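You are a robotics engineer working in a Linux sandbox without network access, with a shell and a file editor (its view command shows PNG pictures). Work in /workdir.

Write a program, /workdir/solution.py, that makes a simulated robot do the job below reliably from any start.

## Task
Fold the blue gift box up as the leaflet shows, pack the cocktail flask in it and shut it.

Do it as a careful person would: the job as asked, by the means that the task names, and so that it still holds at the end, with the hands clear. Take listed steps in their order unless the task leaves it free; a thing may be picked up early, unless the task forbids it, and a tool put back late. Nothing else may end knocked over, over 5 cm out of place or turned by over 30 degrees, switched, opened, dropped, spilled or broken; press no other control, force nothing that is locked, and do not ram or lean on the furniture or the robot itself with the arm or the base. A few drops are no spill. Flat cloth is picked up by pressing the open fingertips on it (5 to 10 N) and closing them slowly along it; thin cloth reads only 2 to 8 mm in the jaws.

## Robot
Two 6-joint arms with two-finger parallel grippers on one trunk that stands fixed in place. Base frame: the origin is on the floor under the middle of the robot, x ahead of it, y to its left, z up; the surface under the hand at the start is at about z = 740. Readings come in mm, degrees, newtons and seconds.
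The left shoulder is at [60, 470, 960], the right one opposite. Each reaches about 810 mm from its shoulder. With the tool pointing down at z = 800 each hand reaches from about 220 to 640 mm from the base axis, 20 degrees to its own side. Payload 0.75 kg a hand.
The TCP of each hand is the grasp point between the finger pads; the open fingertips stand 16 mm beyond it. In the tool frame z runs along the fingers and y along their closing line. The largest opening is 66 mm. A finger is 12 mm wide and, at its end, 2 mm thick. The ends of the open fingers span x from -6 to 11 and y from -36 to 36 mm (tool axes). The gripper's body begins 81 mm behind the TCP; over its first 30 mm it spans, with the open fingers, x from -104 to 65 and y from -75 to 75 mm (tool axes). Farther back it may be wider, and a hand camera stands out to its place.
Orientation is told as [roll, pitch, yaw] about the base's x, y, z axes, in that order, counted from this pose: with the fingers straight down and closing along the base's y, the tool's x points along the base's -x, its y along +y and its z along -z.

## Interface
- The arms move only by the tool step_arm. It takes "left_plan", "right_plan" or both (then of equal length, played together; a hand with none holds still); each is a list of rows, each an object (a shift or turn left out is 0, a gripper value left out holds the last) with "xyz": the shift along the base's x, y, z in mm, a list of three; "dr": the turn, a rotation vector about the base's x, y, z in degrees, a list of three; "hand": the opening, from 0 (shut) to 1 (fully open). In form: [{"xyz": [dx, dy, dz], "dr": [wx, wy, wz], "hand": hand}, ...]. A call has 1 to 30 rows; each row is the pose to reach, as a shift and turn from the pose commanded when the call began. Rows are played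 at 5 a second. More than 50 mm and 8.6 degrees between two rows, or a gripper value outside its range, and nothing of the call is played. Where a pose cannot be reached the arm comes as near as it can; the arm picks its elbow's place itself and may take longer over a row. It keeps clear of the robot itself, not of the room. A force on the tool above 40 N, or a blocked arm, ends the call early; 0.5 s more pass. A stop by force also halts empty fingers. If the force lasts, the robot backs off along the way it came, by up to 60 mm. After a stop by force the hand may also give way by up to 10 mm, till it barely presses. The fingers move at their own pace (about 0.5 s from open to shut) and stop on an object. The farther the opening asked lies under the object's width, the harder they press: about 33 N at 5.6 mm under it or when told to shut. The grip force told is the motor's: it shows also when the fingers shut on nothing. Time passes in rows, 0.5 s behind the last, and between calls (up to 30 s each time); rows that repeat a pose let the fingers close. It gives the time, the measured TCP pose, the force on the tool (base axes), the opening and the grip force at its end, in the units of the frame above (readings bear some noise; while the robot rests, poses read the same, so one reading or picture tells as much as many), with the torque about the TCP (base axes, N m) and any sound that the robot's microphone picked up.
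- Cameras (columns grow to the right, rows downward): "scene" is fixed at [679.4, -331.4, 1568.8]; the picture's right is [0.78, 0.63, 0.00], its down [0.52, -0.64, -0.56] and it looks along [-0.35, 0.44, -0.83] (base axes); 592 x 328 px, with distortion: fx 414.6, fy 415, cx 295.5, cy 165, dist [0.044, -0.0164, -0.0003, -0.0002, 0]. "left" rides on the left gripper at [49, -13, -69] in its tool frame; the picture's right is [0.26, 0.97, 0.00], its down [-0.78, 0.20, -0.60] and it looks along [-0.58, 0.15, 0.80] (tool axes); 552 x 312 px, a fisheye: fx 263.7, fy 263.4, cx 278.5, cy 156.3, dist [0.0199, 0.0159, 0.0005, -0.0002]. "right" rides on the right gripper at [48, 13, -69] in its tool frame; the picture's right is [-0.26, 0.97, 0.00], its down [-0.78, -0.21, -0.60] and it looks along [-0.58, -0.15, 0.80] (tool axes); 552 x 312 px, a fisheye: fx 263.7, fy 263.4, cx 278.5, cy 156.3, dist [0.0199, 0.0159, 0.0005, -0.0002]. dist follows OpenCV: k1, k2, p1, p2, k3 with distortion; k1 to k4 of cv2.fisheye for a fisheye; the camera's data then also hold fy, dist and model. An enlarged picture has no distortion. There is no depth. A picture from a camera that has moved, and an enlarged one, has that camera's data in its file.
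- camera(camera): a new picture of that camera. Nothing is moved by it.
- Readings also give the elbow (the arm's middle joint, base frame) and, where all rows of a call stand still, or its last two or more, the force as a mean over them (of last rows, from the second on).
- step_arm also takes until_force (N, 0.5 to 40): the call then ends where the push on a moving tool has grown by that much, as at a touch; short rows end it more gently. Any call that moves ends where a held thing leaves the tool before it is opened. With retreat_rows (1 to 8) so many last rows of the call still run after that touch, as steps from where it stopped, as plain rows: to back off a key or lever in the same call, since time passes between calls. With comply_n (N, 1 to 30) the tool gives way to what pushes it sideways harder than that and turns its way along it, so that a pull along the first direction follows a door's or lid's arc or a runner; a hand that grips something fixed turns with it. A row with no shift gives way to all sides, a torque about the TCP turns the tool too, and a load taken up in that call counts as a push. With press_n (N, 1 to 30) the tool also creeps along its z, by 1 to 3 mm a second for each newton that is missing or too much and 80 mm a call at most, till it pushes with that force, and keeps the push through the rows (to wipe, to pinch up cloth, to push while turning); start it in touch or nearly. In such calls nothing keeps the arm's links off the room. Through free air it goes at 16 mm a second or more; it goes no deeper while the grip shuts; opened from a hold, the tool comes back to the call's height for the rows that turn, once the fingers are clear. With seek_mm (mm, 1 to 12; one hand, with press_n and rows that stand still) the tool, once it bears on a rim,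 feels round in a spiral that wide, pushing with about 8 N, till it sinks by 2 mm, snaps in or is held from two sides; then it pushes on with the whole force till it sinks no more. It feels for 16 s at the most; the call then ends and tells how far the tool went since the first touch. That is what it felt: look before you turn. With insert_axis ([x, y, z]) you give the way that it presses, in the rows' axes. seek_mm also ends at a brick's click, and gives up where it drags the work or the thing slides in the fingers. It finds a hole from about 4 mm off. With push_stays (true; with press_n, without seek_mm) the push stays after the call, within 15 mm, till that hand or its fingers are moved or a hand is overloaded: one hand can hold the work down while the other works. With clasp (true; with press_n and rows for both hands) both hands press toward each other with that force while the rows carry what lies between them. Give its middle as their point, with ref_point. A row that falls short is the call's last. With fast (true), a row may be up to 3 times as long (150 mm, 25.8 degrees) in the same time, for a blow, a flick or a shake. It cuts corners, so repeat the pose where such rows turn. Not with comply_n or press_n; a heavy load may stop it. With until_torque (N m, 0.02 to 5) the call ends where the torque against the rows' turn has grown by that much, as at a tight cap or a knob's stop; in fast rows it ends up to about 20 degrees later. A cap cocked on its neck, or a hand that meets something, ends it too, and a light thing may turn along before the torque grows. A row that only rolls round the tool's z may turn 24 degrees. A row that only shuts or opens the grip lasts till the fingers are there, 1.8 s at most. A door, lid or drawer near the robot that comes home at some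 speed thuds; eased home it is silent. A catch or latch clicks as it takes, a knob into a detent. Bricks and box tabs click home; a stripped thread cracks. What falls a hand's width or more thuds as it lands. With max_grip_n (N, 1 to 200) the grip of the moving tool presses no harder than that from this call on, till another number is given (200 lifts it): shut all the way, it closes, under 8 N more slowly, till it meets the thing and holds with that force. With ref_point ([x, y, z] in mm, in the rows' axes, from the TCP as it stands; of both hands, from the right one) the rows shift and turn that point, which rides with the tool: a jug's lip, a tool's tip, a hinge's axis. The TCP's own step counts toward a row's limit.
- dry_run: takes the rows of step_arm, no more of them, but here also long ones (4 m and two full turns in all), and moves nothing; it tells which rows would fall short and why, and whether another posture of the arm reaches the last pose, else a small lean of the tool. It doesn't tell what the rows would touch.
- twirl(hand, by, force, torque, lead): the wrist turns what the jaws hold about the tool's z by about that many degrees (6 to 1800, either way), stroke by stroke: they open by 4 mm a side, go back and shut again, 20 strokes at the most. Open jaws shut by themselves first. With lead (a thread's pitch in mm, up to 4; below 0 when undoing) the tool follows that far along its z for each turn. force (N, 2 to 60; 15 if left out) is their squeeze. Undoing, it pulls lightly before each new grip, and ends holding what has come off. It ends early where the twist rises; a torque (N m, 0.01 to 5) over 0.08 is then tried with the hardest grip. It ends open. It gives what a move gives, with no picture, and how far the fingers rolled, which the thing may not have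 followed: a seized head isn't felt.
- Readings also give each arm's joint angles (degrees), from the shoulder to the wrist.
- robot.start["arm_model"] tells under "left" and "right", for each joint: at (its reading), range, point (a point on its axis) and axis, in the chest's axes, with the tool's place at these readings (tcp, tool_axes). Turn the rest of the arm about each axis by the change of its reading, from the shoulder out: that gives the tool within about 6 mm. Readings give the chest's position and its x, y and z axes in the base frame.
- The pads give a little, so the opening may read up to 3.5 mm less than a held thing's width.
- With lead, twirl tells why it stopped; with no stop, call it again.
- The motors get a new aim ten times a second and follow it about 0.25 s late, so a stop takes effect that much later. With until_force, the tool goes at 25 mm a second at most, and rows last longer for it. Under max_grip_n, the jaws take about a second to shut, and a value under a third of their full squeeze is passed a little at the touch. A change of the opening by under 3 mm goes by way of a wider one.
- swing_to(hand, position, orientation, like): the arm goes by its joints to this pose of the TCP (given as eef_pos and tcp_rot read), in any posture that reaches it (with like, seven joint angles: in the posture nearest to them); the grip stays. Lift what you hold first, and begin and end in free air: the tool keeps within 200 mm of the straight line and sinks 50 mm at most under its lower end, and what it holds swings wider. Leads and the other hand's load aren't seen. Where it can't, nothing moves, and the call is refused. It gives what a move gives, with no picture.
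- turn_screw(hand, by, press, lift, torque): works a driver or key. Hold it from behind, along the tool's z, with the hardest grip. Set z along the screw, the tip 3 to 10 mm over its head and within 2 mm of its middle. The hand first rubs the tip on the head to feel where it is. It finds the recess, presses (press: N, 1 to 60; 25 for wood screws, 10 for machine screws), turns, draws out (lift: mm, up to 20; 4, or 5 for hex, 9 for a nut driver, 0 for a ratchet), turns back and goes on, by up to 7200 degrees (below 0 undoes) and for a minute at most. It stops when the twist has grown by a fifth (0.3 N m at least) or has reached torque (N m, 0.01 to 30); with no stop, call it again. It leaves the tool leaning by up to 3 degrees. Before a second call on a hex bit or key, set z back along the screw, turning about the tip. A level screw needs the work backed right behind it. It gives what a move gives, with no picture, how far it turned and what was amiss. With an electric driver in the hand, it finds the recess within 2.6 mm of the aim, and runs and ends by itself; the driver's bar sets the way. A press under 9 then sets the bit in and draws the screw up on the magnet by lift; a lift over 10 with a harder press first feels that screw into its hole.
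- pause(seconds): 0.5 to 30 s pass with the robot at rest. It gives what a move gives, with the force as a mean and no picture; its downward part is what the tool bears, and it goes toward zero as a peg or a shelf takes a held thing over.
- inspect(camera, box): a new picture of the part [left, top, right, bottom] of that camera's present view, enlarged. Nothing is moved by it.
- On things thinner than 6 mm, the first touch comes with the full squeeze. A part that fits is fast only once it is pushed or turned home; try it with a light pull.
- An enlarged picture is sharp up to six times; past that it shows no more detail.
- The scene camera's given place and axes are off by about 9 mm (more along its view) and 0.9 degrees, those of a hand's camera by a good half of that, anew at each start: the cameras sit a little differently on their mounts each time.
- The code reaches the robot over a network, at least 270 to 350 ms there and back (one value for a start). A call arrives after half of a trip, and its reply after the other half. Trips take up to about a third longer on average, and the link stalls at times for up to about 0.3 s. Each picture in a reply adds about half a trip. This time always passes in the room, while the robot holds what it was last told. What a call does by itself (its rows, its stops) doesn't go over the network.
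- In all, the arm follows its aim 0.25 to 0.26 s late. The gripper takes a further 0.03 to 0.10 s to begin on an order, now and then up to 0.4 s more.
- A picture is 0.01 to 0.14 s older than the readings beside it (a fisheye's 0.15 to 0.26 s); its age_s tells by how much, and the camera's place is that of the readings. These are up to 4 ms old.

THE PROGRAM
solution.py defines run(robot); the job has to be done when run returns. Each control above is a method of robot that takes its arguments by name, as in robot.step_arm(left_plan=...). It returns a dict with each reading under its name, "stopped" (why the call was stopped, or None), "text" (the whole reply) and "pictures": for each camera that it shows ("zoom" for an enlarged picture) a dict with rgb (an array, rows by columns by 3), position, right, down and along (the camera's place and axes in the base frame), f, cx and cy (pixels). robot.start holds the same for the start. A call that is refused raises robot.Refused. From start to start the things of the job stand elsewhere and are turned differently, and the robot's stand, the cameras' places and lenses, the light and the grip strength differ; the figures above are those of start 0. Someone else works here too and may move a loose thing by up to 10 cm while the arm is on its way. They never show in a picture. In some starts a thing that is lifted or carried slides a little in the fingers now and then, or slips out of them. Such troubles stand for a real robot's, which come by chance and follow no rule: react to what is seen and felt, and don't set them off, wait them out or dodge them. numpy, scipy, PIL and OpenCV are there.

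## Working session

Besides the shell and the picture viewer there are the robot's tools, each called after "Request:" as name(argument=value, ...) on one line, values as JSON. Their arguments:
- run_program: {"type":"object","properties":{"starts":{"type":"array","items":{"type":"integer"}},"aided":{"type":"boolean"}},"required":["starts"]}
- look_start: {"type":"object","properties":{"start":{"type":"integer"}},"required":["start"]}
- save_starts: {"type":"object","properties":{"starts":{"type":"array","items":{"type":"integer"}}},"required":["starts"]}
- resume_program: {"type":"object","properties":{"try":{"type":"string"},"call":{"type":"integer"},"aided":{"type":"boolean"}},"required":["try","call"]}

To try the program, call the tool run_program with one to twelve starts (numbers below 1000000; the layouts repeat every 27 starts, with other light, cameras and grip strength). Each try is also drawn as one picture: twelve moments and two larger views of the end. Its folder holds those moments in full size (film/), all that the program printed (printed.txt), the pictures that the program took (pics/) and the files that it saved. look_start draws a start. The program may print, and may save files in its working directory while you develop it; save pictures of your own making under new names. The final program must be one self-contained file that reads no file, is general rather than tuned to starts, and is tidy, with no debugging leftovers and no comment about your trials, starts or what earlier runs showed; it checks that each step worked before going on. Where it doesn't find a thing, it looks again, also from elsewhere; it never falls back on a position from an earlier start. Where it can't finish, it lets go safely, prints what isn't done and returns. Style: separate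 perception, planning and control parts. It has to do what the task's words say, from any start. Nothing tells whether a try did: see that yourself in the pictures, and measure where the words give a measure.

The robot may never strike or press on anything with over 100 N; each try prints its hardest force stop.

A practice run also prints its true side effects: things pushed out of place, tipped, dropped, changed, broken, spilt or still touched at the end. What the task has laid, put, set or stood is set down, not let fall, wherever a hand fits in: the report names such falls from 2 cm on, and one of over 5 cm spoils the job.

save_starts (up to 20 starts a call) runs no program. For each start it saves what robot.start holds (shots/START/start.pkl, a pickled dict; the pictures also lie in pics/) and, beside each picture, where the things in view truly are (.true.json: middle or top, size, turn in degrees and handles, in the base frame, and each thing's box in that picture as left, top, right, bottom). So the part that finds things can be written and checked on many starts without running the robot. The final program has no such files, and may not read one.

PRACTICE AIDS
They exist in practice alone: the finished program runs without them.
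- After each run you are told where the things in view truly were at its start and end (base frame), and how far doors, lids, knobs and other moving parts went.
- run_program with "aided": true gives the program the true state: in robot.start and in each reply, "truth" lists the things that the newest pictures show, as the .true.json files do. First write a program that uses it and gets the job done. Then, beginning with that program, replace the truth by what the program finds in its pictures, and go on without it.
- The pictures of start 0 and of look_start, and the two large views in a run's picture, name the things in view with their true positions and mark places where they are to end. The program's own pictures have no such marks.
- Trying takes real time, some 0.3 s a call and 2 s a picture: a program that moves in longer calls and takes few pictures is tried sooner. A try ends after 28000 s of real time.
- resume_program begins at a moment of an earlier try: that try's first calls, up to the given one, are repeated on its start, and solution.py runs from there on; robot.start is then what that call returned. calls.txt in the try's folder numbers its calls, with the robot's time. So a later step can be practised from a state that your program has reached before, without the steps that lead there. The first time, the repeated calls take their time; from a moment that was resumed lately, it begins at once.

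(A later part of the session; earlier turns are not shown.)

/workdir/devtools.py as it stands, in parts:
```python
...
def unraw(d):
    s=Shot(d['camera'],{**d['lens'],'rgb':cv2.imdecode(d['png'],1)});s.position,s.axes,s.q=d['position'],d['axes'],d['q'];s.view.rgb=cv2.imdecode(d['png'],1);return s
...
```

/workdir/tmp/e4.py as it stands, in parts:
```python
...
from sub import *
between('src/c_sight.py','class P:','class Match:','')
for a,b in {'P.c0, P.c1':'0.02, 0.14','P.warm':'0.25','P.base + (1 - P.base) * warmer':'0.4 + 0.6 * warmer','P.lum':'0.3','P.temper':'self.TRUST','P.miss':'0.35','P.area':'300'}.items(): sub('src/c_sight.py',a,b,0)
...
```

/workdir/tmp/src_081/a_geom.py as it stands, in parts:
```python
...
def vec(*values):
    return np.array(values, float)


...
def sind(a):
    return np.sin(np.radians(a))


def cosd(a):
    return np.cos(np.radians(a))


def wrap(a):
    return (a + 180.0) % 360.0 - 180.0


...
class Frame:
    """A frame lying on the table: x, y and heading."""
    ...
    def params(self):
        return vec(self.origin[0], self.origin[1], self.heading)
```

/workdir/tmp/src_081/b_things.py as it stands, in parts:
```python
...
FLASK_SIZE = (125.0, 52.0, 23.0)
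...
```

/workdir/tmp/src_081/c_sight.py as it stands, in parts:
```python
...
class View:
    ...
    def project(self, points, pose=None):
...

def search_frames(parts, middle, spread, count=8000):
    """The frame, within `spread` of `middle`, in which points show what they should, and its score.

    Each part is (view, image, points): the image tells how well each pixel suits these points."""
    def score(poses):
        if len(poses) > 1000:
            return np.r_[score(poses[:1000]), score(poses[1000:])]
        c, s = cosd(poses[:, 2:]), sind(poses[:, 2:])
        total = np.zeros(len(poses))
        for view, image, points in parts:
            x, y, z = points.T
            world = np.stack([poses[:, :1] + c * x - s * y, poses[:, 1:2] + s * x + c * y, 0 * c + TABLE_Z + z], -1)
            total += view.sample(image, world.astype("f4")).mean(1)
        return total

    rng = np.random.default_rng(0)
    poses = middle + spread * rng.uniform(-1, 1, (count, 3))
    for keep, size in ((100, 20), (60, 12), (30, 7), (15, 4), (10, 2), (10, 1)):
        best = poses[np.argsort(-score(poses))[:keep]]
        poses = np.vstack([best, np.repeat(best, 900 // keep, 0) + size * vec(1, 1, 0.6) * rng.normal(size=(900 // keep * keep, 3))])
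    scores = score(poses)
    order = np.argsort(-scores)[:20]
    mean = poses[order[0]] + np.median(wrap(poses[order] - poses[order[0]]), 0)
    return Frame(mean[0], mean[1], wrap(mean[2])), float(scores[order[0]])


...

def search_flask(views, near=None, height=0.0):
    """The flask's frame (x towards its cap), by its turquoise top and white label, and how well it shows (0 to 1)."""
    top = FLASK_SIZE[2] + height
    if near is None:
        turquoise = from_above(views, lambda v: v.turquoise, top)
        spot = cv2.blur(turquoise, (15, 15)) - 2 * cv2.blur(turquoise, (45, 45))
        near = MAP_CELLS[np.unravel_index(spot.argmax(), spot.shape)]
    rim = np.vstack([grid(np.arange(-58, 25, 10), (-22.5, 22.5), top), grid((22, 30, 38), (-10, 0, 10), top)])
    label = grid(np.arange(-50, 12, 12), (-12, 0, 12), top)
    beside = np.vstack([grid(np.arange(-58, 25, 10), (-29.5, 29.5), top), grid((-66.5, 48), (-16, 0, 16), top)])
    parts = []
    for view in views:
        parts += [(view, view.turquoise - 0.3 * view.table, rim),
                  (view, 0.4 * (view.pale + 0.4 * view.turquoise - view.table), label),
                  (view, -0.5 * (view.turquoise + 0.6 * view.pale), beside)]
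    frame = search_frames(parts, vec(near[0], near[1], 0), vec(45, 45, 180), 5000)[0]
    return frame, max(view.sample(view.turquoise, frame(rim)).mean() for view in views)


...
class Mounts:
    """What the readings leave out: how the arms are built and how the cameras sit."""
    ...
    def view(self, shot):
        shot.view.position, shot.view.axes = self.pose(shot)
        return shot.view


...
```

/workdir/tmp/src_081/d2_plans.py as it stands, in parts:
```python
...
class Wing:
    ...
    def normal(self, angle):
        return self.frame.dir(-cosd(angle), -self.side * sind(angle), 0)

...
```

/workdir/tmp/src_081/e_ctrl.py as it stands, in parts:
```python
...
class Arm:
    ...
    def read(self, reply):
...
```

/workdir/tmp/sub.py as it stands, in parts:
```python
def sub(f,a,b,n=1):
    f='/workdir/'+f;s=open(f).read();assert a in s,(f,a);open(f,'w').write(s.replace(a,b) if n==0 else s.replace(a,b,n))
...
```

```bash
cd /workdir; cat src/d2_plans.py
```

```text
# ----------------------------------------------------------------------------
# Planning: the moves of the job. A plan is a list of steps: (name, waypoints or a finger gap)
# ----------------------------------------------------------------------------
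def stance(frame, lean_x, lean_y, azimuth):
    """Tool axes for a hand leaning towards the frame's X and Y, its camera side towards the azimuth."""
    z = -vec(np.tan(np.radians(lean_x)), np.tan(np.radians(lean_y)), 1)
    return frame.axes @ tool_axes(z, x=vec(cosd(azimuth), sind(azimuth), 0))


def plan_room(hand, plan, things, enough=10.0, bend=1):
    return clearance(hand, [way for _, ways in plan if isinstance(ways, list) for way in ways], things, bend, enough)


def view_way(hand, target, azimuth, elevation, distance, roll=0.0):
    """The pose from which the hand's camera looks at the target, over the fingers."""
    sight = -vec(cosd(elevation) * cosd(azimuth), cosd(elevation) * sind(azimuth), sind(elevation))
    camera, aim = vec(48.5, -13 * SIDE[hand], -69 - TIP), vec(-0.45, 0.12 * SIDE[hand], 0.88)
    axes = tool_axes(sight, x=-UP) @ rot_z(np.radians(roll)) @ tool_axes(aim, x=vec(1, 0, 0)).T
    return Way(target - distance * sight - axes @ camera, axes, MAX_GAP)


def press_plan(box, hand, x, y, pose, gap, force):
    """Set the fingertips on the card and press."""
    axes = stance(box.frame, *pose)
    point = box.frame(x, y, CARD + 4.5 * np.hypot(*axes[:2, 2]))
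    return [("start", [Way(point + 10 * UP - 60 * axes[:, 2], axes, gap)]), ("near", [Way(point + 11 * UP, axes)]),
            ("touch", [Way(point, axes, rows=2), Way(point, axes, push=-force * UP, rest=True, rows=2)])]


class Pinch:
    """The ways of a hand that lifts a flat ear: one finger presses before its crease, the other takes its edge up."""

    SPARE = 4.0

    def __init__(self, box, hand, wall):
        panel, self.roll = PANELS["%s %s ear" % (hand, wall)], -SIDE[hand]
        self.hinge, self.out = box.frame(*panel.hinge[:2], 0), box.frame.dir(panel.outward)
        self.inner, self.tilt = panel.length + self.SPARE - MAX_GAP, 42.0 if wall == "back" else 45.0

    def way(self, lean, along, z, span=MAX_GAP, force=0.0, **more):
        axes = tool_axes(-self.out * sind(lean) - UP * cosd(lean), y=self.out * self.roll)
        inner = self.hinge + along * self.out + z * UP
        return Way(inner + axes[:, 1] * self.roll * span / 2, axes, push=-force * UP, at=inner, **more)

    def along(self, arm):
        """Where the inner finger is, outward from the crease."""
        tip, axes = arm.pose
        return (tip - axes[:, 1] * self.roll * arm.gap / 2 - self.hinge) @ self.out

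    def steps(self):
        way, inner = self.way, self.inner
        return [("start", [way(3, inner, 66, gap=MAX_GAP)]), ("near", [way(3, inner, 22)]), ("near", [way(3, inner, 7)]),
                ("tilt", [way(-self.tilt, inner, 3, 45, gap=45)])]


def pinch_plan(box, hand, wall):
    return Pinch(box, hand, wall).steps()


EAR_GRIP = 18.0
WALL_TURNS = (0, 20, 40, 60, 80, 90, 100, 110, 120, 130, 140, 170)
EAR_TURNS = {"back": (55, 39, 29, 17, 4, -10, -28, -45, -58, -66, -72, -74),
             "front": (50, 40, 30, 22, 10, 0, -12, -25, -26, -28, -32, -36)}


def ear_grip(box, hand, wall, angle, back=0.0, below=0.0, **more):
    """The pose of a hand on its ear of a wall that is folded by this angle."""
    ear, sx, sy = "%s %s ear" % (hand, wall), 1 if wall == "back" else -1, SIDE[hand]
    axes, origin = box.changed({wall + " wall": angle, ear: np.interp(angle, WALL_TURNS, EAR_TURNS[wall])}).placement(ear)
    z = -vec(sx * sind(30), sy * cosd(30), 0)
    tip = vec(sx * 84.5, sy * (85 + EAR_GRIP), CARD / 2 - below) - back * z
    return Way(axes @ tip + origin, axes @ tool_axes(z, y=-sx * sy * UP), **more)


def wall_plan(box, hand, wall):
    """Raise a wall by its ear and take it far beyond the right angle, since the crease springs back."""
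    def way(angle, **more):
        return ear_grip(box, hand, wall, angle, **more)

    def sweep(first, last, force):
        return [way(a, push=-force * UP) for a in np.linspace(first, last, abs(last - first) // 6 + 2)[1:]]

    now = int(np.clip(box.angles[wall + " wall"], 0, 66))
    return [("start", [way(now, back=36, below=5, gap=50 if wall == "back" else 45)]),
            ("near", [way(now, back=30, below=5)]), ("near", [way(now, back=24, below=4)]), ("in", [way(now, back=9, below=3)]),
            ("gripped", [way(now, back=4, gap=16, rows=2), way(now, gap=0, rows=4)]),
            ("raised", sweep(now, 72, 0)), ("over", sweep(72, 120, 3) + sweep(120, 142, 4)), ("back", sweep(138, 110, 3)),
            ("off", [way(110, gap=30, rows=2), way(110, back=60)])]


def wall_room_plan(box, hand, wall):
    return [(name, ways[::-3][::-1]) for name, ways in wall_plan(box, hand, wall) if name not in ("near", "back")]


def ear_plan(box, hand, wall, pose, peak=134.0):
    """Push an ear in with the fingertips, low and far from its crease, well past the right angle."""
    s, inward, frame = SIDE[hand], 1 if wall == "front" else -1, box.frame
    slant, axes = 16 * cosd(box.angles[wall + " wall"]), stance(frame, pose[0], s * pose[1], s * pose[2])

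    def way(x, y, z=17.0, **more):
        return Way(frame(inward * (x - slant - 51.5), s * (85 + y), z), axes, 0, **more)

    def on_ear(angle, **more):
        c, n = cosd(angle), sind(angle)
        push = (1.2 + angle / 120) * frame.dir(inward * c, -s * n, -0.6 * (angle > 60))
        return way(34 * n - 5 * c, 34 * c + 5 * n, push=push, **more)

    behind = min(box.angles["%s %s ear" % (hand, wall)], 0)
    start, end = way(-22 + 44 * sind(behind), 35 * cosd(behind)), way(30, 28)
    return [("start", [Way(start.tip - 45 * axes[:, 2], axes, 0)]), ("near", [start]),
            ("half", [way(-6 + 34 * sind(behind), 34 * cosd(behind)), way(-6, 36), way(8, 37)] + [on_ear(a) for a in (40, 55, 70)]),
            ("in", [on_ear(a) for a in np.linspace(80, peak, 7)]),
            ("held", [on_ear(peak, rest=True, rows=20)]),
            ("off", [on_ear(a) for a in (peak - 20, 100)] + [end, Way(end.tip - 45 * axes[:, 2], axes, 0)])]


def front_grip(frame, hand, angle, lean, azimuth, back=0.0, **more):
    """The pose of a hand that holds the front wall, which stands at this angle, on its own side."""
    axes = frame.axes @ turn((0, angle - 90, 0)) @ stance(Frame(0, 0, 0), 0, SIDE[hand] * lean, azimuth)
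    tip = Box(frame, {"front wall": angle}).place("front wall", (-79.5, SIDE[hand] * 45, CARD / 2))
    return Way(tip - back * axes[:, 2], axes, **more)


def front_grip_plan(box, hand, lean, azimuth):
    def way(**more):
        return front_grip(box.frame, hand, box.angles["front wall"], lean, azimuth, **more)

    return [("start", [way(back=55, gap=34)]), ("near", [way()]), ("gripped", 0)]


def front_hold_plan(box, hand, lean, azimuth):
    """All that a hand does while it holds the front wall."""
    return [("held", [front_grip(box.frame, hand, angle, lean + more, azimuth, gap=0) for angle, more in ((76, 0), (76, 10), (93, 0))])]


def panel_grip(box, name, x, y, slant, flip, back=0.0, **more):
    """A grip across a panel at (x, y) of the flat blank, the hand coming from the lid's end and from that side."""
    axes, origin = box.placement(name)
    z = -vec(cosd(slant), np.sign(y) * sind(slant), 0)
    return Way(axes @ (vec(x, y, CARD / 2) - back * z) + origin, axes @ tool_axes(z, y=flip * UP), **more)


def draw_plan(box, hand, slant, flip):
    def way(angle, **more):
        return panel_grip(box.changed({"back wall": angle}), "lid", 170, SIDE[hand] * 80, slant, flip, **more)

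    now = box.angles["back wall"]
    return [("start", [way(now, back=70, gap=40)]), ("near", [way(now)]), ("gripped", 0),
            ("drawn", [way(86, rows=3), way(93, push=-3 * UP, rows=2), way(92, push=-10 * UP, rows=3)])]


def side_grip_plan(box, hand, lean, azimuth):
    tip, axes = box.frame(-12, SIDE[hand] * 85, 29), stance(box.frame, lean, 0, azimuth)
    return [("start", [Way(tip - 65 * axes[:, 2], axes, 30)]), ("near", [Way(tip, axes, 30)]), ("gripped", 0)]


FLASK_GRIP = -10.0


def pick_plan(flask, lean, side, twist, flip):
    """Take the flask across its width."""
    axes = stance(Frame(0, 0, flask.heading + twist), lean, side, flip)
    tip = flask(FLASK_GRIP, 0, 8 + 0.4 * abs(side))

    def way(back, lift, gap=None):
        return Way(tip - back * axes[:, 2] + lift * UP, axes, gap)

    return [("start", [way(35, 40, MAX_GAP)]), ("near", [way(28, 0)]), ("down", [way(0, 0)]), ("gripped", 0), ("up", [way(0, 80)])]


def put_plan(flask, lean, side, twist, flip):
    axes = stance(flask, lean, side, flip)

    def way(lift, **more):
        return Way(flask(FLASK_GRIP, 0, 8 + 0.4 * abs(side) + lift), axes, **more)

    return [("start", [way(70)]), ("down", [way(12), way(-2, rows=3)]), ("free", MAX_GAP), ("up", [way(70)])]


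def nudge_plan(flask, hand, end, lean, flip):
    """Hook the shut fingers behind one end of the flask and draw it towards the shoulder."""
    home = unit((shoulder_of(hand) - flask.origin) * (1, 1, 0))
    far = -np.sign(home @ flask.axes[:, 1])
    facing = Frame(0, 0, np.degrees(np.arctan2(home[1], home[0])))
    hook = flask(54, far * 9, 7) if end > 0 else flask(-52, far * FLASK_SIZE[1] / 2, 7)
    pull = unit(home - far * flask.axes[:, 1])

    def way(along, lift):
        return Way(hook + along * pull + lift * UP, stance(facing, lean - 0.2 * (along + 24), 0, flip), 0)

    return [("start", [way(-20, 70)]), ("near", [way(-24, 25)]), ("down", [way(-24, 3)]),
            ("drawn", [way(0, 1), way(30, 0), way(60, 0)]), ("up", [way(45, 8), way(45, 70)])]


def pack_plan(box, lean, flip):
    """Lay the flask in the box, the hand tilted away from the lid."""
    heading = -90 * np.sign(lean)
    level = stance(Frame(0, 0, heading), lean, 0, flip)

    def way(x, z, tilt, **more):
        return Way(box.frame(x, FLASK_GRIP * sind(heading), z), box.frame.axes @ turn((0, -tilt, 0)) @ level, **more)

    return [("start", [way(-25, 95, 18)]), ("near", [way(-10, 72, 18)]), ("in", [way(-2, 50, 16), way(2, 34, 13)]),
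            ("down", [way(4, 17, 10, rows=3)]), ("free", 59),
            ("out", [way(3, 34, 12), way(0, 52, 16), way(-10, 72, 18), way(-35, 110, 18)])]


class Wing:
    """The ways of a hand that pushes a wing of the lid round with its front finger, then squeezes it against the lid."""

    WIDE, NARROW, SWEEP = 42.0, 26.0, (14, 36, 58, 78, 96, 112)

    def __init__(self, box, hand, lean, azimuth):
        self.frame, self.side = box.frame, SIDE[hand]
        self.now, self.hinge = (box.frame.local(b.place("lid", (152, self.side * 77.3, CARD / 2)))
                                for b in (box, box.changed({"back wall": 91, "lid": 2})))
        self.axes = stance(box.frame, 0, self.side * lean, azimuth)
        self.corner = 5.5 * box.frame.dir(0, -self.side * cosd(lean), sind(lean))

    def way(self, x, y, span=WIDE, back=0.0, **more):
        """The front fingertip's inner corner is x before the crease and y outward of it."""
        point = self.frame(self.hinge + vec(span / 2 - x, self.side * y, 0))
        return Way(point - self.corner - back * self.axes[:, 2], self.axes, **more)

    def normal(self, angle):
        return self.frame.dir(-cosd(angle), -self.side * sind(angle), 0)

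    def on(self, angle, force):
        c, n = cosd(angle), sind(angle)
        return self.way(26 * n - np.interp(angle, (0, 90), (12, 1.5)) * c, 26 * c + 1.5 * n, push=force * self.normal(angle))

    def plan(self):
        behind = self.hinge[0] - self.now[0] - 28
        return [("start", [self.way(behind, 22, back=45, gap=self.WIDE)]), ("near", [self.way(behind, 22)]),
                ("round", [self.on(a, 3) for a in self.SWEEP]), ("narrow", self.NARROW),
                ("in", [self.way(15, -22, self.NARROW, push=3 * self.normal(90), rows=3)]), ("squeezed", 0),
                ("held", [self.way(15, -22, self.NARROW, rest=True, rows=10)]), ("free", self.NARROW + 2),
                ("out", [self.way(16, -2, self.NARROW + 2, rows=8), self.way(16, 6, self.NARROW + 2, rows=2)]),
                ("off", [self.way(16, 22, self.NARROW + 2), self.way(16, 22, self.NARROW + 2, back=40)])]


def tuck_plan(box, hand, slant, flip, peak=108.0):
    """Fold the tuck flap, then bend the lid's crease by it; pushing down keeps the box from sliding."""
    def way(state, **more):
        return panel_grip(state, "tuck flap", 216, SIDE[hand] * 12, slant, flip, **more)

    def bent(lid, tuck, force, **more):
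        return way(box.changed({"back wall": 91, "lid": lid, "tuck flap": tuck}), push=-force * UP, **more)

    def folded(tuck, **more):
        return bent(-1 - tuck / 15, tuck, 9, **more)

    now = vec(box.angles["lid"], box.angles["tuck flap"])
    return [("start", [way(box, back=80 - now.sum() / 3, gap=44)]), ("near", [way(box)]), ("gripped", 0),
            ("half", [way(box, push=-5 * UP, rows=2)] + [bent(*angles, 9) for angles in np.linspace(now, (-5, 60), 5)]),
            ("folded", [folded(a) for a in np.linspace(72, peak, 4)] + [folded(peak, rows=70)]),
            ("back", [folded(90), folded(72), bent(2, 58, 10)]),
            ("bent", [bent(12, 51, 10), bent(21, 44, 9), bent(29, 38, 7), bent(29, 38, 7, rows=2)]),
            ("eased", [bent(18, 48, 3), bent(5, 58, 1)]), ("free", 26), ("off", [bent(7, 58, 0, back=48)])]


def backstop_plan(box, hand, lean_x, lean_y, azimuth):
    """Set the shut fingers behind the end of the back wall, so that the box cannot slide away."""
    axes = stance(box.frame, lean_x, SIDE[hand] * lean_y, azimuth)

    def way(off, back=0.0, **more):
        return Way(box.frame(63 - 0.3 * lean_x + off, SIDE[hand] * 70, 30) - back * axes[:, 2], axes, 0, **more)

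    return [("start", [way(16, 60)]), ("near", [way(14)]), ("behind", [way(0, rows=3)])]


class Closing:
    """The ways of the left hand as its front finger bends the tuck flap and steers it behind the front wall."""

    SPAN, REACH, LEAN = 46.0, 31.0, -19.0
    ENTRY = (52, 105), (58, 107), (65, 108), (72, 105)

    def __init__(self, box, across, slant):
        self.box, self.across, self.slant = box, across, slant
        self.now = vec(box.lid_angle(), box.angles["tuck flap"])

    def state(self, lid, tuck):
        return self.box.changed({"back wall": 91, "lid": lid - 1, "tuck flap": tuck})

    def way(self, point, lean, finger, back=0.0, **more):
        """The rear (1) or the front (-1) fingertip is at the point."""
        frame = self.box.frame
        axes = frame.axes @ turn((0, lean, 0)) @ tool_axes(-vec(0, sind(self.slant), cosd(self.slant)), y=vec(1, 0, 0))
        edge_of_tip = 5.5 * sind(self.slant) * frame.dir(sind(lean), 0, cosd(lean))
        return Way(point - finger * axes[:, 1] * self.SPAN / 2 + edge_of_tip - back * axes[:, 2], axes, **more)

    def on_tuck(self, lid, tuck, outside=0.0, lift=0.0, **more):
        state = self.state(lid, tuck)
        push = state.placement("tuck flap")[0][:, 2] * np.clip((tuck - 55) / 35, 0, 1.5)
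        point = state.place("tuck flap", (202 + self.REACH, self.across, -0.5 - outside))
        return self.way(point + lift * UP, self.LEAN, -1, push=push, **more)

    def bending(self):
        """Lid and flap turn together at such rates that the finger hardly slides on the card."""
        change = self.ENTRY[0] - self.now
        return [("start", [self.on_tuck(*self.now, lift=25, back=25, gap=self.SPAN)]), ("near", [self.on_tuck(*self.now, lift=7)]),
                ("bent", [self.on_tuck(*(self.now + change * (f, f * f))) for f in np.linspace(0, 1, 9)])]

    def offset(self, tip):
        """How far outside of the flap, as it stands, the front finger would be with the hand at this place."""
        return (self.on_tuck(*self.now).tip - tip) @ self.state(*self.now).placement("tuck flap")[0][:, 2]

    def entering(self, outside):
        ways = [self.on_tuck(*angles, outside, rows=2) for angles in self.ENTRY]
        return [("poised", ways[:1]), ("entered", ways[1:])]

    def pressing(self):
        """The front finger leaves the tuck flap and the rear finger presses the lid shut."""
        def pressed(lid, lean, force, **more):
            return self.way(self.state(lid, 0).place("lid", (164, self.across, -0.5)), lean, 1, push=-force * UP, **more)

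        return [("loose", [pressed(74, -16, 3), pressed(78, -2, 5)]), ("shut", [pressed(84, 8, 6), pressed(90, 10, 9, rows=3)]),
                ("held", [pressed(90, 10, 9, rest=True, rows=28)]),
                ("off", [pressed(87, 10, 0, rows=3), pressed(87, 10, 0, back=70)])]

    def plan(self):
        return self.bending() + self.entering(0) + self.pressing()


class SideFlap:
    """The ways of a hand that works on a side flap."""

    def __init__(self, box, hand, x, lean_x, azimuth):
        self.box, self.hand, self.x, self.lean_x, self.azimuth = box, hand, x, lean_x, azimuth

    def on(self, rise, bend, curl, reach):
        """A point on the inner wall's outer face, for given angles of the flap's three creases."""
        names = [self.hand + " " + part for part in ("outer wall", "wall top", "inner wall")]
        box = self.box.changed(dict(zip(names, (rise, bend, curl))))
        return box.place(names[2], (self.x, SIDE[self.hand] * (146.1 + reach), -0.5))

    def at(self, y, z):
        return self.box.frame(self.x, SIDE[self.hand] * y, z)

    def way(self, point, lean, span, finger, push=(0, 0), **more):
        """The outer (1) or the inner (-1) fingertip is at the point."""
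        s, frame = SIDE[self.hand], self.box.frame
        axes = frame.axes @ turn((-s * lean, 0, 0)) @ stance(Frame(0, 0, 0), self.lean_x * (1 - lean / 80), 0, self.azimuth)
        across = axes[:, 1] * np.sign(axes[:, 1] @ frame.dir(0, s, 0))
        return Way(point - finger * across * span / 2, axes, span, frame.dir(0, s * push[0], push[1]), **more)

    def raising(self):
        way, on, at = self.way, self.on, self.at
        return [("start", [way(at(235, 60), 52, 66, 1)]),
                ("near", [way(at(212, 12), 52, 66, 1)]),
                ("under", [way(at(168, 10), 52, 66, 1)]),
                ("lift", [way(on(a, 2, 2, 22), 52, 66, 1, rows=3) for a in (10, 18)]),
                ("half", [way(on(a, 3, 3, 24), 50, 66, 1, (-1, 1)) for a in (28, 38, 50)]),
                ("up", [way(on(a, 5, 4, 26), 46, 66, 1, (-2, 0)) for a in (64, 78, 90)]),
                ("curl", [way(on(91, b, 10, 26), 44, 66, 1, (-5, -1)) for b in (15, 28, 42)]),
                ("curl", [way(on(91, 56, c, 25), 40, 66, 1, (-3, -3)) for c in (14, 30, 45)]),
                ("wait", [way(on(91, 56, 45, 25), 40, 66, 1, (-2, -3), rest=True, rows=8)]),
                ("loose", [way(on(*a, 26), 46, 66, 1) for a in ((85, 40, 28), (65, 28, 20), (40, 22, 14))]),
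                ("away", [way(at(190, 90), 48, 66, 1)])]

    def rolling(self):
        way, on, at = self.way, self.on, self.at
        return [("start", [way(at(185, 90), 40, 26, -1)]),
                ("near", [way(at(160, 50), 38, 26, -1)]),
                ("up again", [way(on(a, b, c, 12), 36, 26, -1, (-2, 0))
                              for a, b, c in ((40, 28, 22), (55, 30, 24), (70, 32, 26), (82, 34, 28), (91, 36, 30))]),
                ("bend", [way(on(91, 52, 34, 12), 26, 26, -1, (-3, -7))]),
                ("bend", [way(on(90, 70, 36, 12), 16, 26, -1, (-2, -9))]),
                ("bend", [way(on(90, 86, 38, 16), 8, 26, -1, (-1, -7))]),
                ("down", [way(at(91, 38), 3, 26, 1, (0, -5), rows=2)]),
                ("down", [way(at(91, 27), 0, 26, 1, (0, -3), rows=2)]),
                ("low", [way(at(92, 16), 0, 26, 1, rows=3)])]
```

```bash
cd /workdir; cat > tmp/f1.py <<'E'
exec(open('/workdir/dev.py').read())
import sys
def load(f):
    d=pickle.load(open(f,'rb'));m=Mounts(d['mounts']);return [m.view(unraw(s)) for s in d['shots']],d
if __name__=='__main__':
    ims=[]
    for n in (503,507):
        views,d=load('runs/081_start11/flask_%d.pkl'%n)
        t=Frame(*d['true']['centre'][:2],d['true']['yaw'])
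        f,seen=search_flask(views,t.origin);print(n,t.params(),f.params(),seen)
        row=[]
        for v in views:
            im=v.rgb[...,::-1].copy();im=cv2.resize(im,None,fx=1,fy=1)
            for fr,c in ((t,(0,255,0)),(f,(0,0,255))):
                p=v.project(fr(np.array([(-62,-25,FLASK_SIZE[2]),(28,-25,FLASK_SIZE[2]),(62,0,FLASK_SIZE[2]),(28,25,FLASK_SIZE[2]),(-62,25,FLASK_SIZE[2])],float)))
                cv2.polylines(im,[p.round().astype(np.int32)],True,c,1)
            row.append(cv2.resize(im,(552,312)))
        while len(row)<3: row.append(0*row[0])
        ims.append(np.hstack(row))
    cv2.imwrite('tmp/f1.png',np.vstack(ims))
E
python3 tmp/f1.py; grep -n "FLASK_SIZE =" -A3 src/b_things.py; grep -n "def flask_points" -A6 src/*.py; cat tmp/sub.py
```

```text
503 [ 551. -121. -124.] [ 555.6 -117.8 -123.2] 1.0
507 [ 551. -121. -124.] [575.8 -87.4  56. ] 0.7533366
5:FLASK_SIZE = (125.0, 52.0, 23.0)
6-LEAFLET_WIDTH, LEAFLET_FOOT, LEAFLET_TOP = 420.0, 96.0, (38.0, 265.0)
7-
8-
src/b_things.py:164:def flask_points(frame):
src/b_things.py-165-    length, width, height = FLASK_SIZE
src/b_things.py-166-    return frame(grid(np.linspace(-length, length, 9) / 2, np.linspace(-width, width, 5) / 2, height))
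src/b_things.py-167-
src/b_things.py-168-
src/b_things.py-169-def leaflet_points(frame, margin=12.0):
src/b_things.py-170-    """Points round the leaflet's stand, a little way off it."""
def sub(f,a,b,n=1):
    f='/workdir/'+f;s=open(f).read();assert a in s,(f,a);open(f,'w').write(s.replace(a,b) if n==0 else s.replace(a,b,n))
def between(f,a,b,new):
    f='/workdir/'+f;s=open(f).read();i=s.index(a);k=s.index(b,i+1) if b else len(s);open(f,'w').write(s[:i]+new+s[k:])
```

View /workdir/tmp/f1.png

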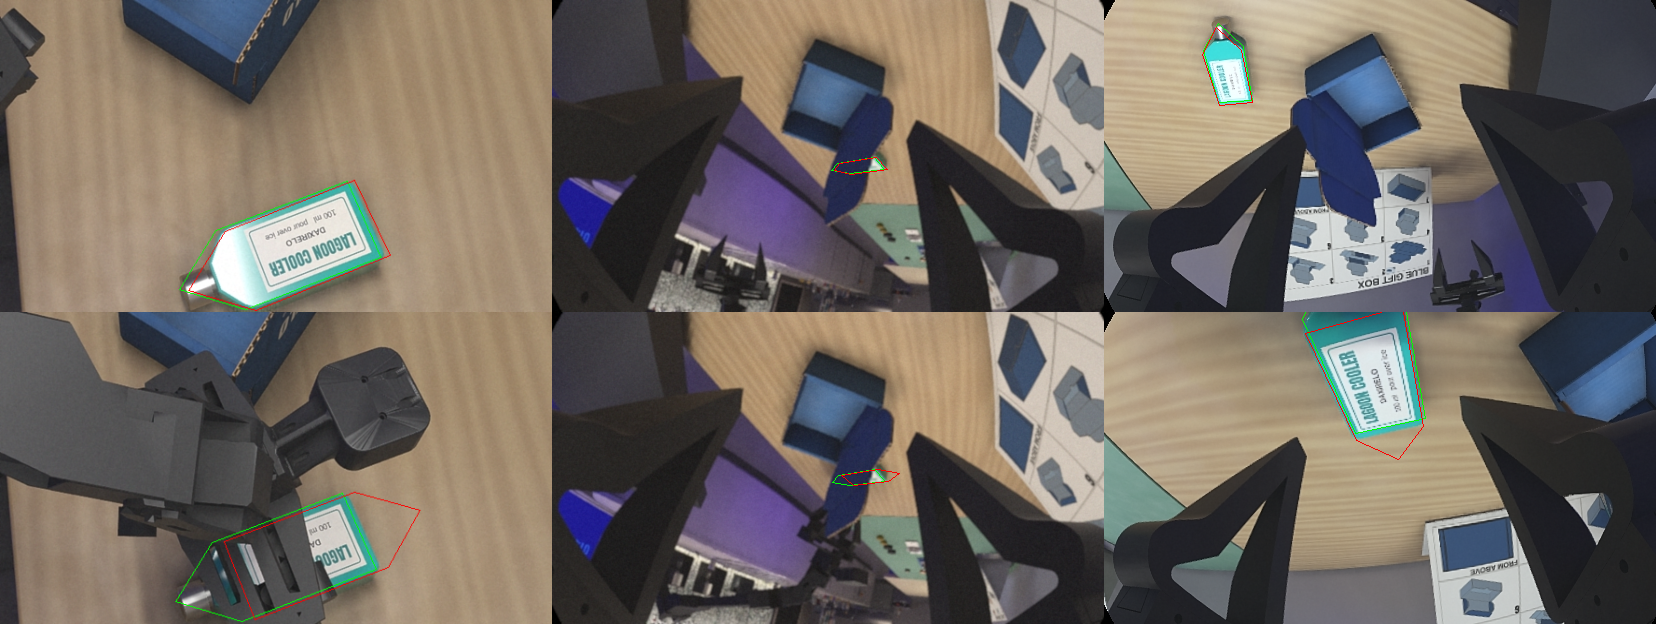

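```bash
cd /workdir; cat > tmp/e90.py <<'E'
from sub import *
sub('src/c_sight.py','''def search_flask(views, near=None, height=0.0):
    """The flask's frame (x towards its cap), by its turquoise top and white label, and how well it shows (0 to 1)."""''',
'''def search_flask(views, near=None, height=0.0, known=None):
    """The flask's frame (x towards its cap), by its turquoise top and white label, and how well it shows (0 to 1).

    Where the cap is hidden both ends look alike, so the frame in which it was known to lie is preferred."""''')
sub('src/c_sight.py','''    frame = search_frames(parts, vec(near[0], near[1], 0), vec(45, 45, 180), 5000)[0]
''','''    frame, score = search_frames(parts, vec(near[0], near[1], 0), vec(45, 45, 180), 5000)
    if known:
        same, same_score = search_frames(parts, known.params(), vec(8, 8, 6), 1000, (3, 2, 1))
        SC.append((score, same_score, frame, same))
        frame = same if same_score > 0.8 * score else frame
''')
sub('src/c_sight.py','def search_frames(parts, middle, spread, count=8000):','def search_frames(parts, middle, spread, count=8000, sizes=(20, 12, 7, 4, 2, 1)):')
sub('src/c_sight.py','''    for keep, size in ((100, 20), (60, 12), (30, 7), (15, 4), (10, 2), (10, 1)):
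''','''    for size in sizes:
        keep = max(10, int(4.5 * size))
''')
E
cp -r src tmp/src_081b; (cd tmp; python3 e90.py)
cat > tmp/f2.py <<'E'
exec(open('/workdir/tmp/f1.py').read().split("if __name__")[0])
SC=[]
rng=np.random.default_rng(int(sys.argv[1]))
for f in sorted(glob.glob('runs/081_*/flask_*.pkl'))[int(sys.argv[1])::2]:
    views,d=load(f)
    if not d['true']: continue
    t=Frame(*d['true']['centre'][:2],d['true']['yaw'])
    def err(a): e=a.params()-t.params();return '%3.0f/%4.0f'%(np.hypot(*e[:2]),wrap(e[2]))
    k=Frame(*(t.params()+rng.normal(size=3)*(2,2,2)))
    fr,seen=search_flask(views,k.origin,known=k);a=SC[-1]
    ang=rng.uniform(0,360);dist=rng.uniform(15,60);m=Frame(t.origin[0]+dist*cosd(ang),t.origin[1]+dist*sind(ang),t.heading+rng.normal()*10)
    fr2,seen2=search_flask(views,m.origin,known=m);b=SC[-1]
    bad=abs(wrap(a[2].heading-t.heading))>10 or err(fr2)!=err(b[2]) and np.linalg.norm(fr2.origin-fr.origin)>3 or a[1]<.95*a[0]
    if bad: print(f[9:],'still: %.2f %.2f glob %s loc %s seen %.2f | moved %2.0f: %.2f %.2f glob %s loc %s'%(a[0],a[1],err(a[2]),err(a[3]),seen,dist,b[0],b[1],err(b[2]),err(b[3])),flush=True)
print('n',len(SC)//2)
E
export OMP_NUM_THREADS=1; (timeout 200 python3 tmp/f2.py 0 > tmp/f2a.txt & timeout 200 python3 tmp/f2.py 1 > tmp/f2b.txt; wait); cat tmp/f2a.txt tmp/f2b.txt
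```

```text
start21/flask_069.pkl still: 2.82 2.82 glob   2/   0 loc   2/   0 seen 1.00 | moved 21: 2.82 2.59 glob   2/   0 loc   5/  -4
n 40
start1/flask_054.pkl still: 3.16 3.15 glob   4/  -0 loc   4/  -0 seen 1.00 | moved 29: 3.16 2.97 glob   4/  -0 loc   8/   1
start11/flask_507.pkl still: 1.80 1.75 glob  42/-180 loc   6/   0 seen 0.75 | moved 56: 1.75 0.40 glob   6/   1 loc  41/  -3
start11/flask_527.pkl still: 1.73 1.65 glob  42/ 180 loc   6/   2 seen 0.69 | moved 53: 1.71 0.42 glob  41/-179 loc  42/  -5
start11/flask_547.pkl still: 1.77 1.71 glob  41/ 179 loc   5/  -1 seen 0.72 | moved 49: 1.77 0.05 glob  41/ 179 loc  36/ -11
start11/flask_567.pkl still: 1.70 1.65 glob  41/ 180 loc   6/   3 seen 0.69 | moved 51: 1.71 0.53 glob  42/ 179 loc  39/  -4
start11/flask_590.pkl still: 1.79 1.77 glob  42/-179 loc   8/   2 seen 0.77 | moved 36: 1.75 0.43 glob   6/   2 loc  18/   0
start11/flask_610.pkl still: 1.72 1.69 glob  41/-179 loc   6/  -0 seen 0.73 | moved 28: 1.72 0.53 glob  41/-179 loc  18/   0
start11/flask_630.pkl still: 1.74 1.72 glob  42/ 180 loc   6/  -0 seen 0.73 | moved 37: 1.74 1.55 glob  42/ 180 loc  15/   2
start12/flask_055.pkl still: 2.11 2.11 glob   5/   2 loc   5/   2 seen 0.67 | moved 25: 2.10 1.73 glob   5/   1 loc   8/  -2
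start15/flask_069.pkl still: 3.14 3.13 glob   4/  -0 loc   4/  -0 seen 1.00 | moved 34: 3.12 2.63 glob   4/  -0 loc  14/   2
start20/flask_394.pkl still: 1.49 1.48 glob   4/  -1 loc   4/  -1 seen 0.73 | moved 21: 1.50 1.44 glob   4/  -1 loc  18/  -1
start21/flask_064.pkl still: 2.38 2.36 glob   4/   0 loc   4/   1 seen 0.84 | moved 22: 2.38 2.06 glob   4/   1 loc   0/  -5
start23/flask_383.pkl still: 2.24 2.24 glob   9/   4 loc   8/   3 seen 0.69 | moved 28: 2.24 2.06 glob   9/   3 loc   9/  -3
n 40
```

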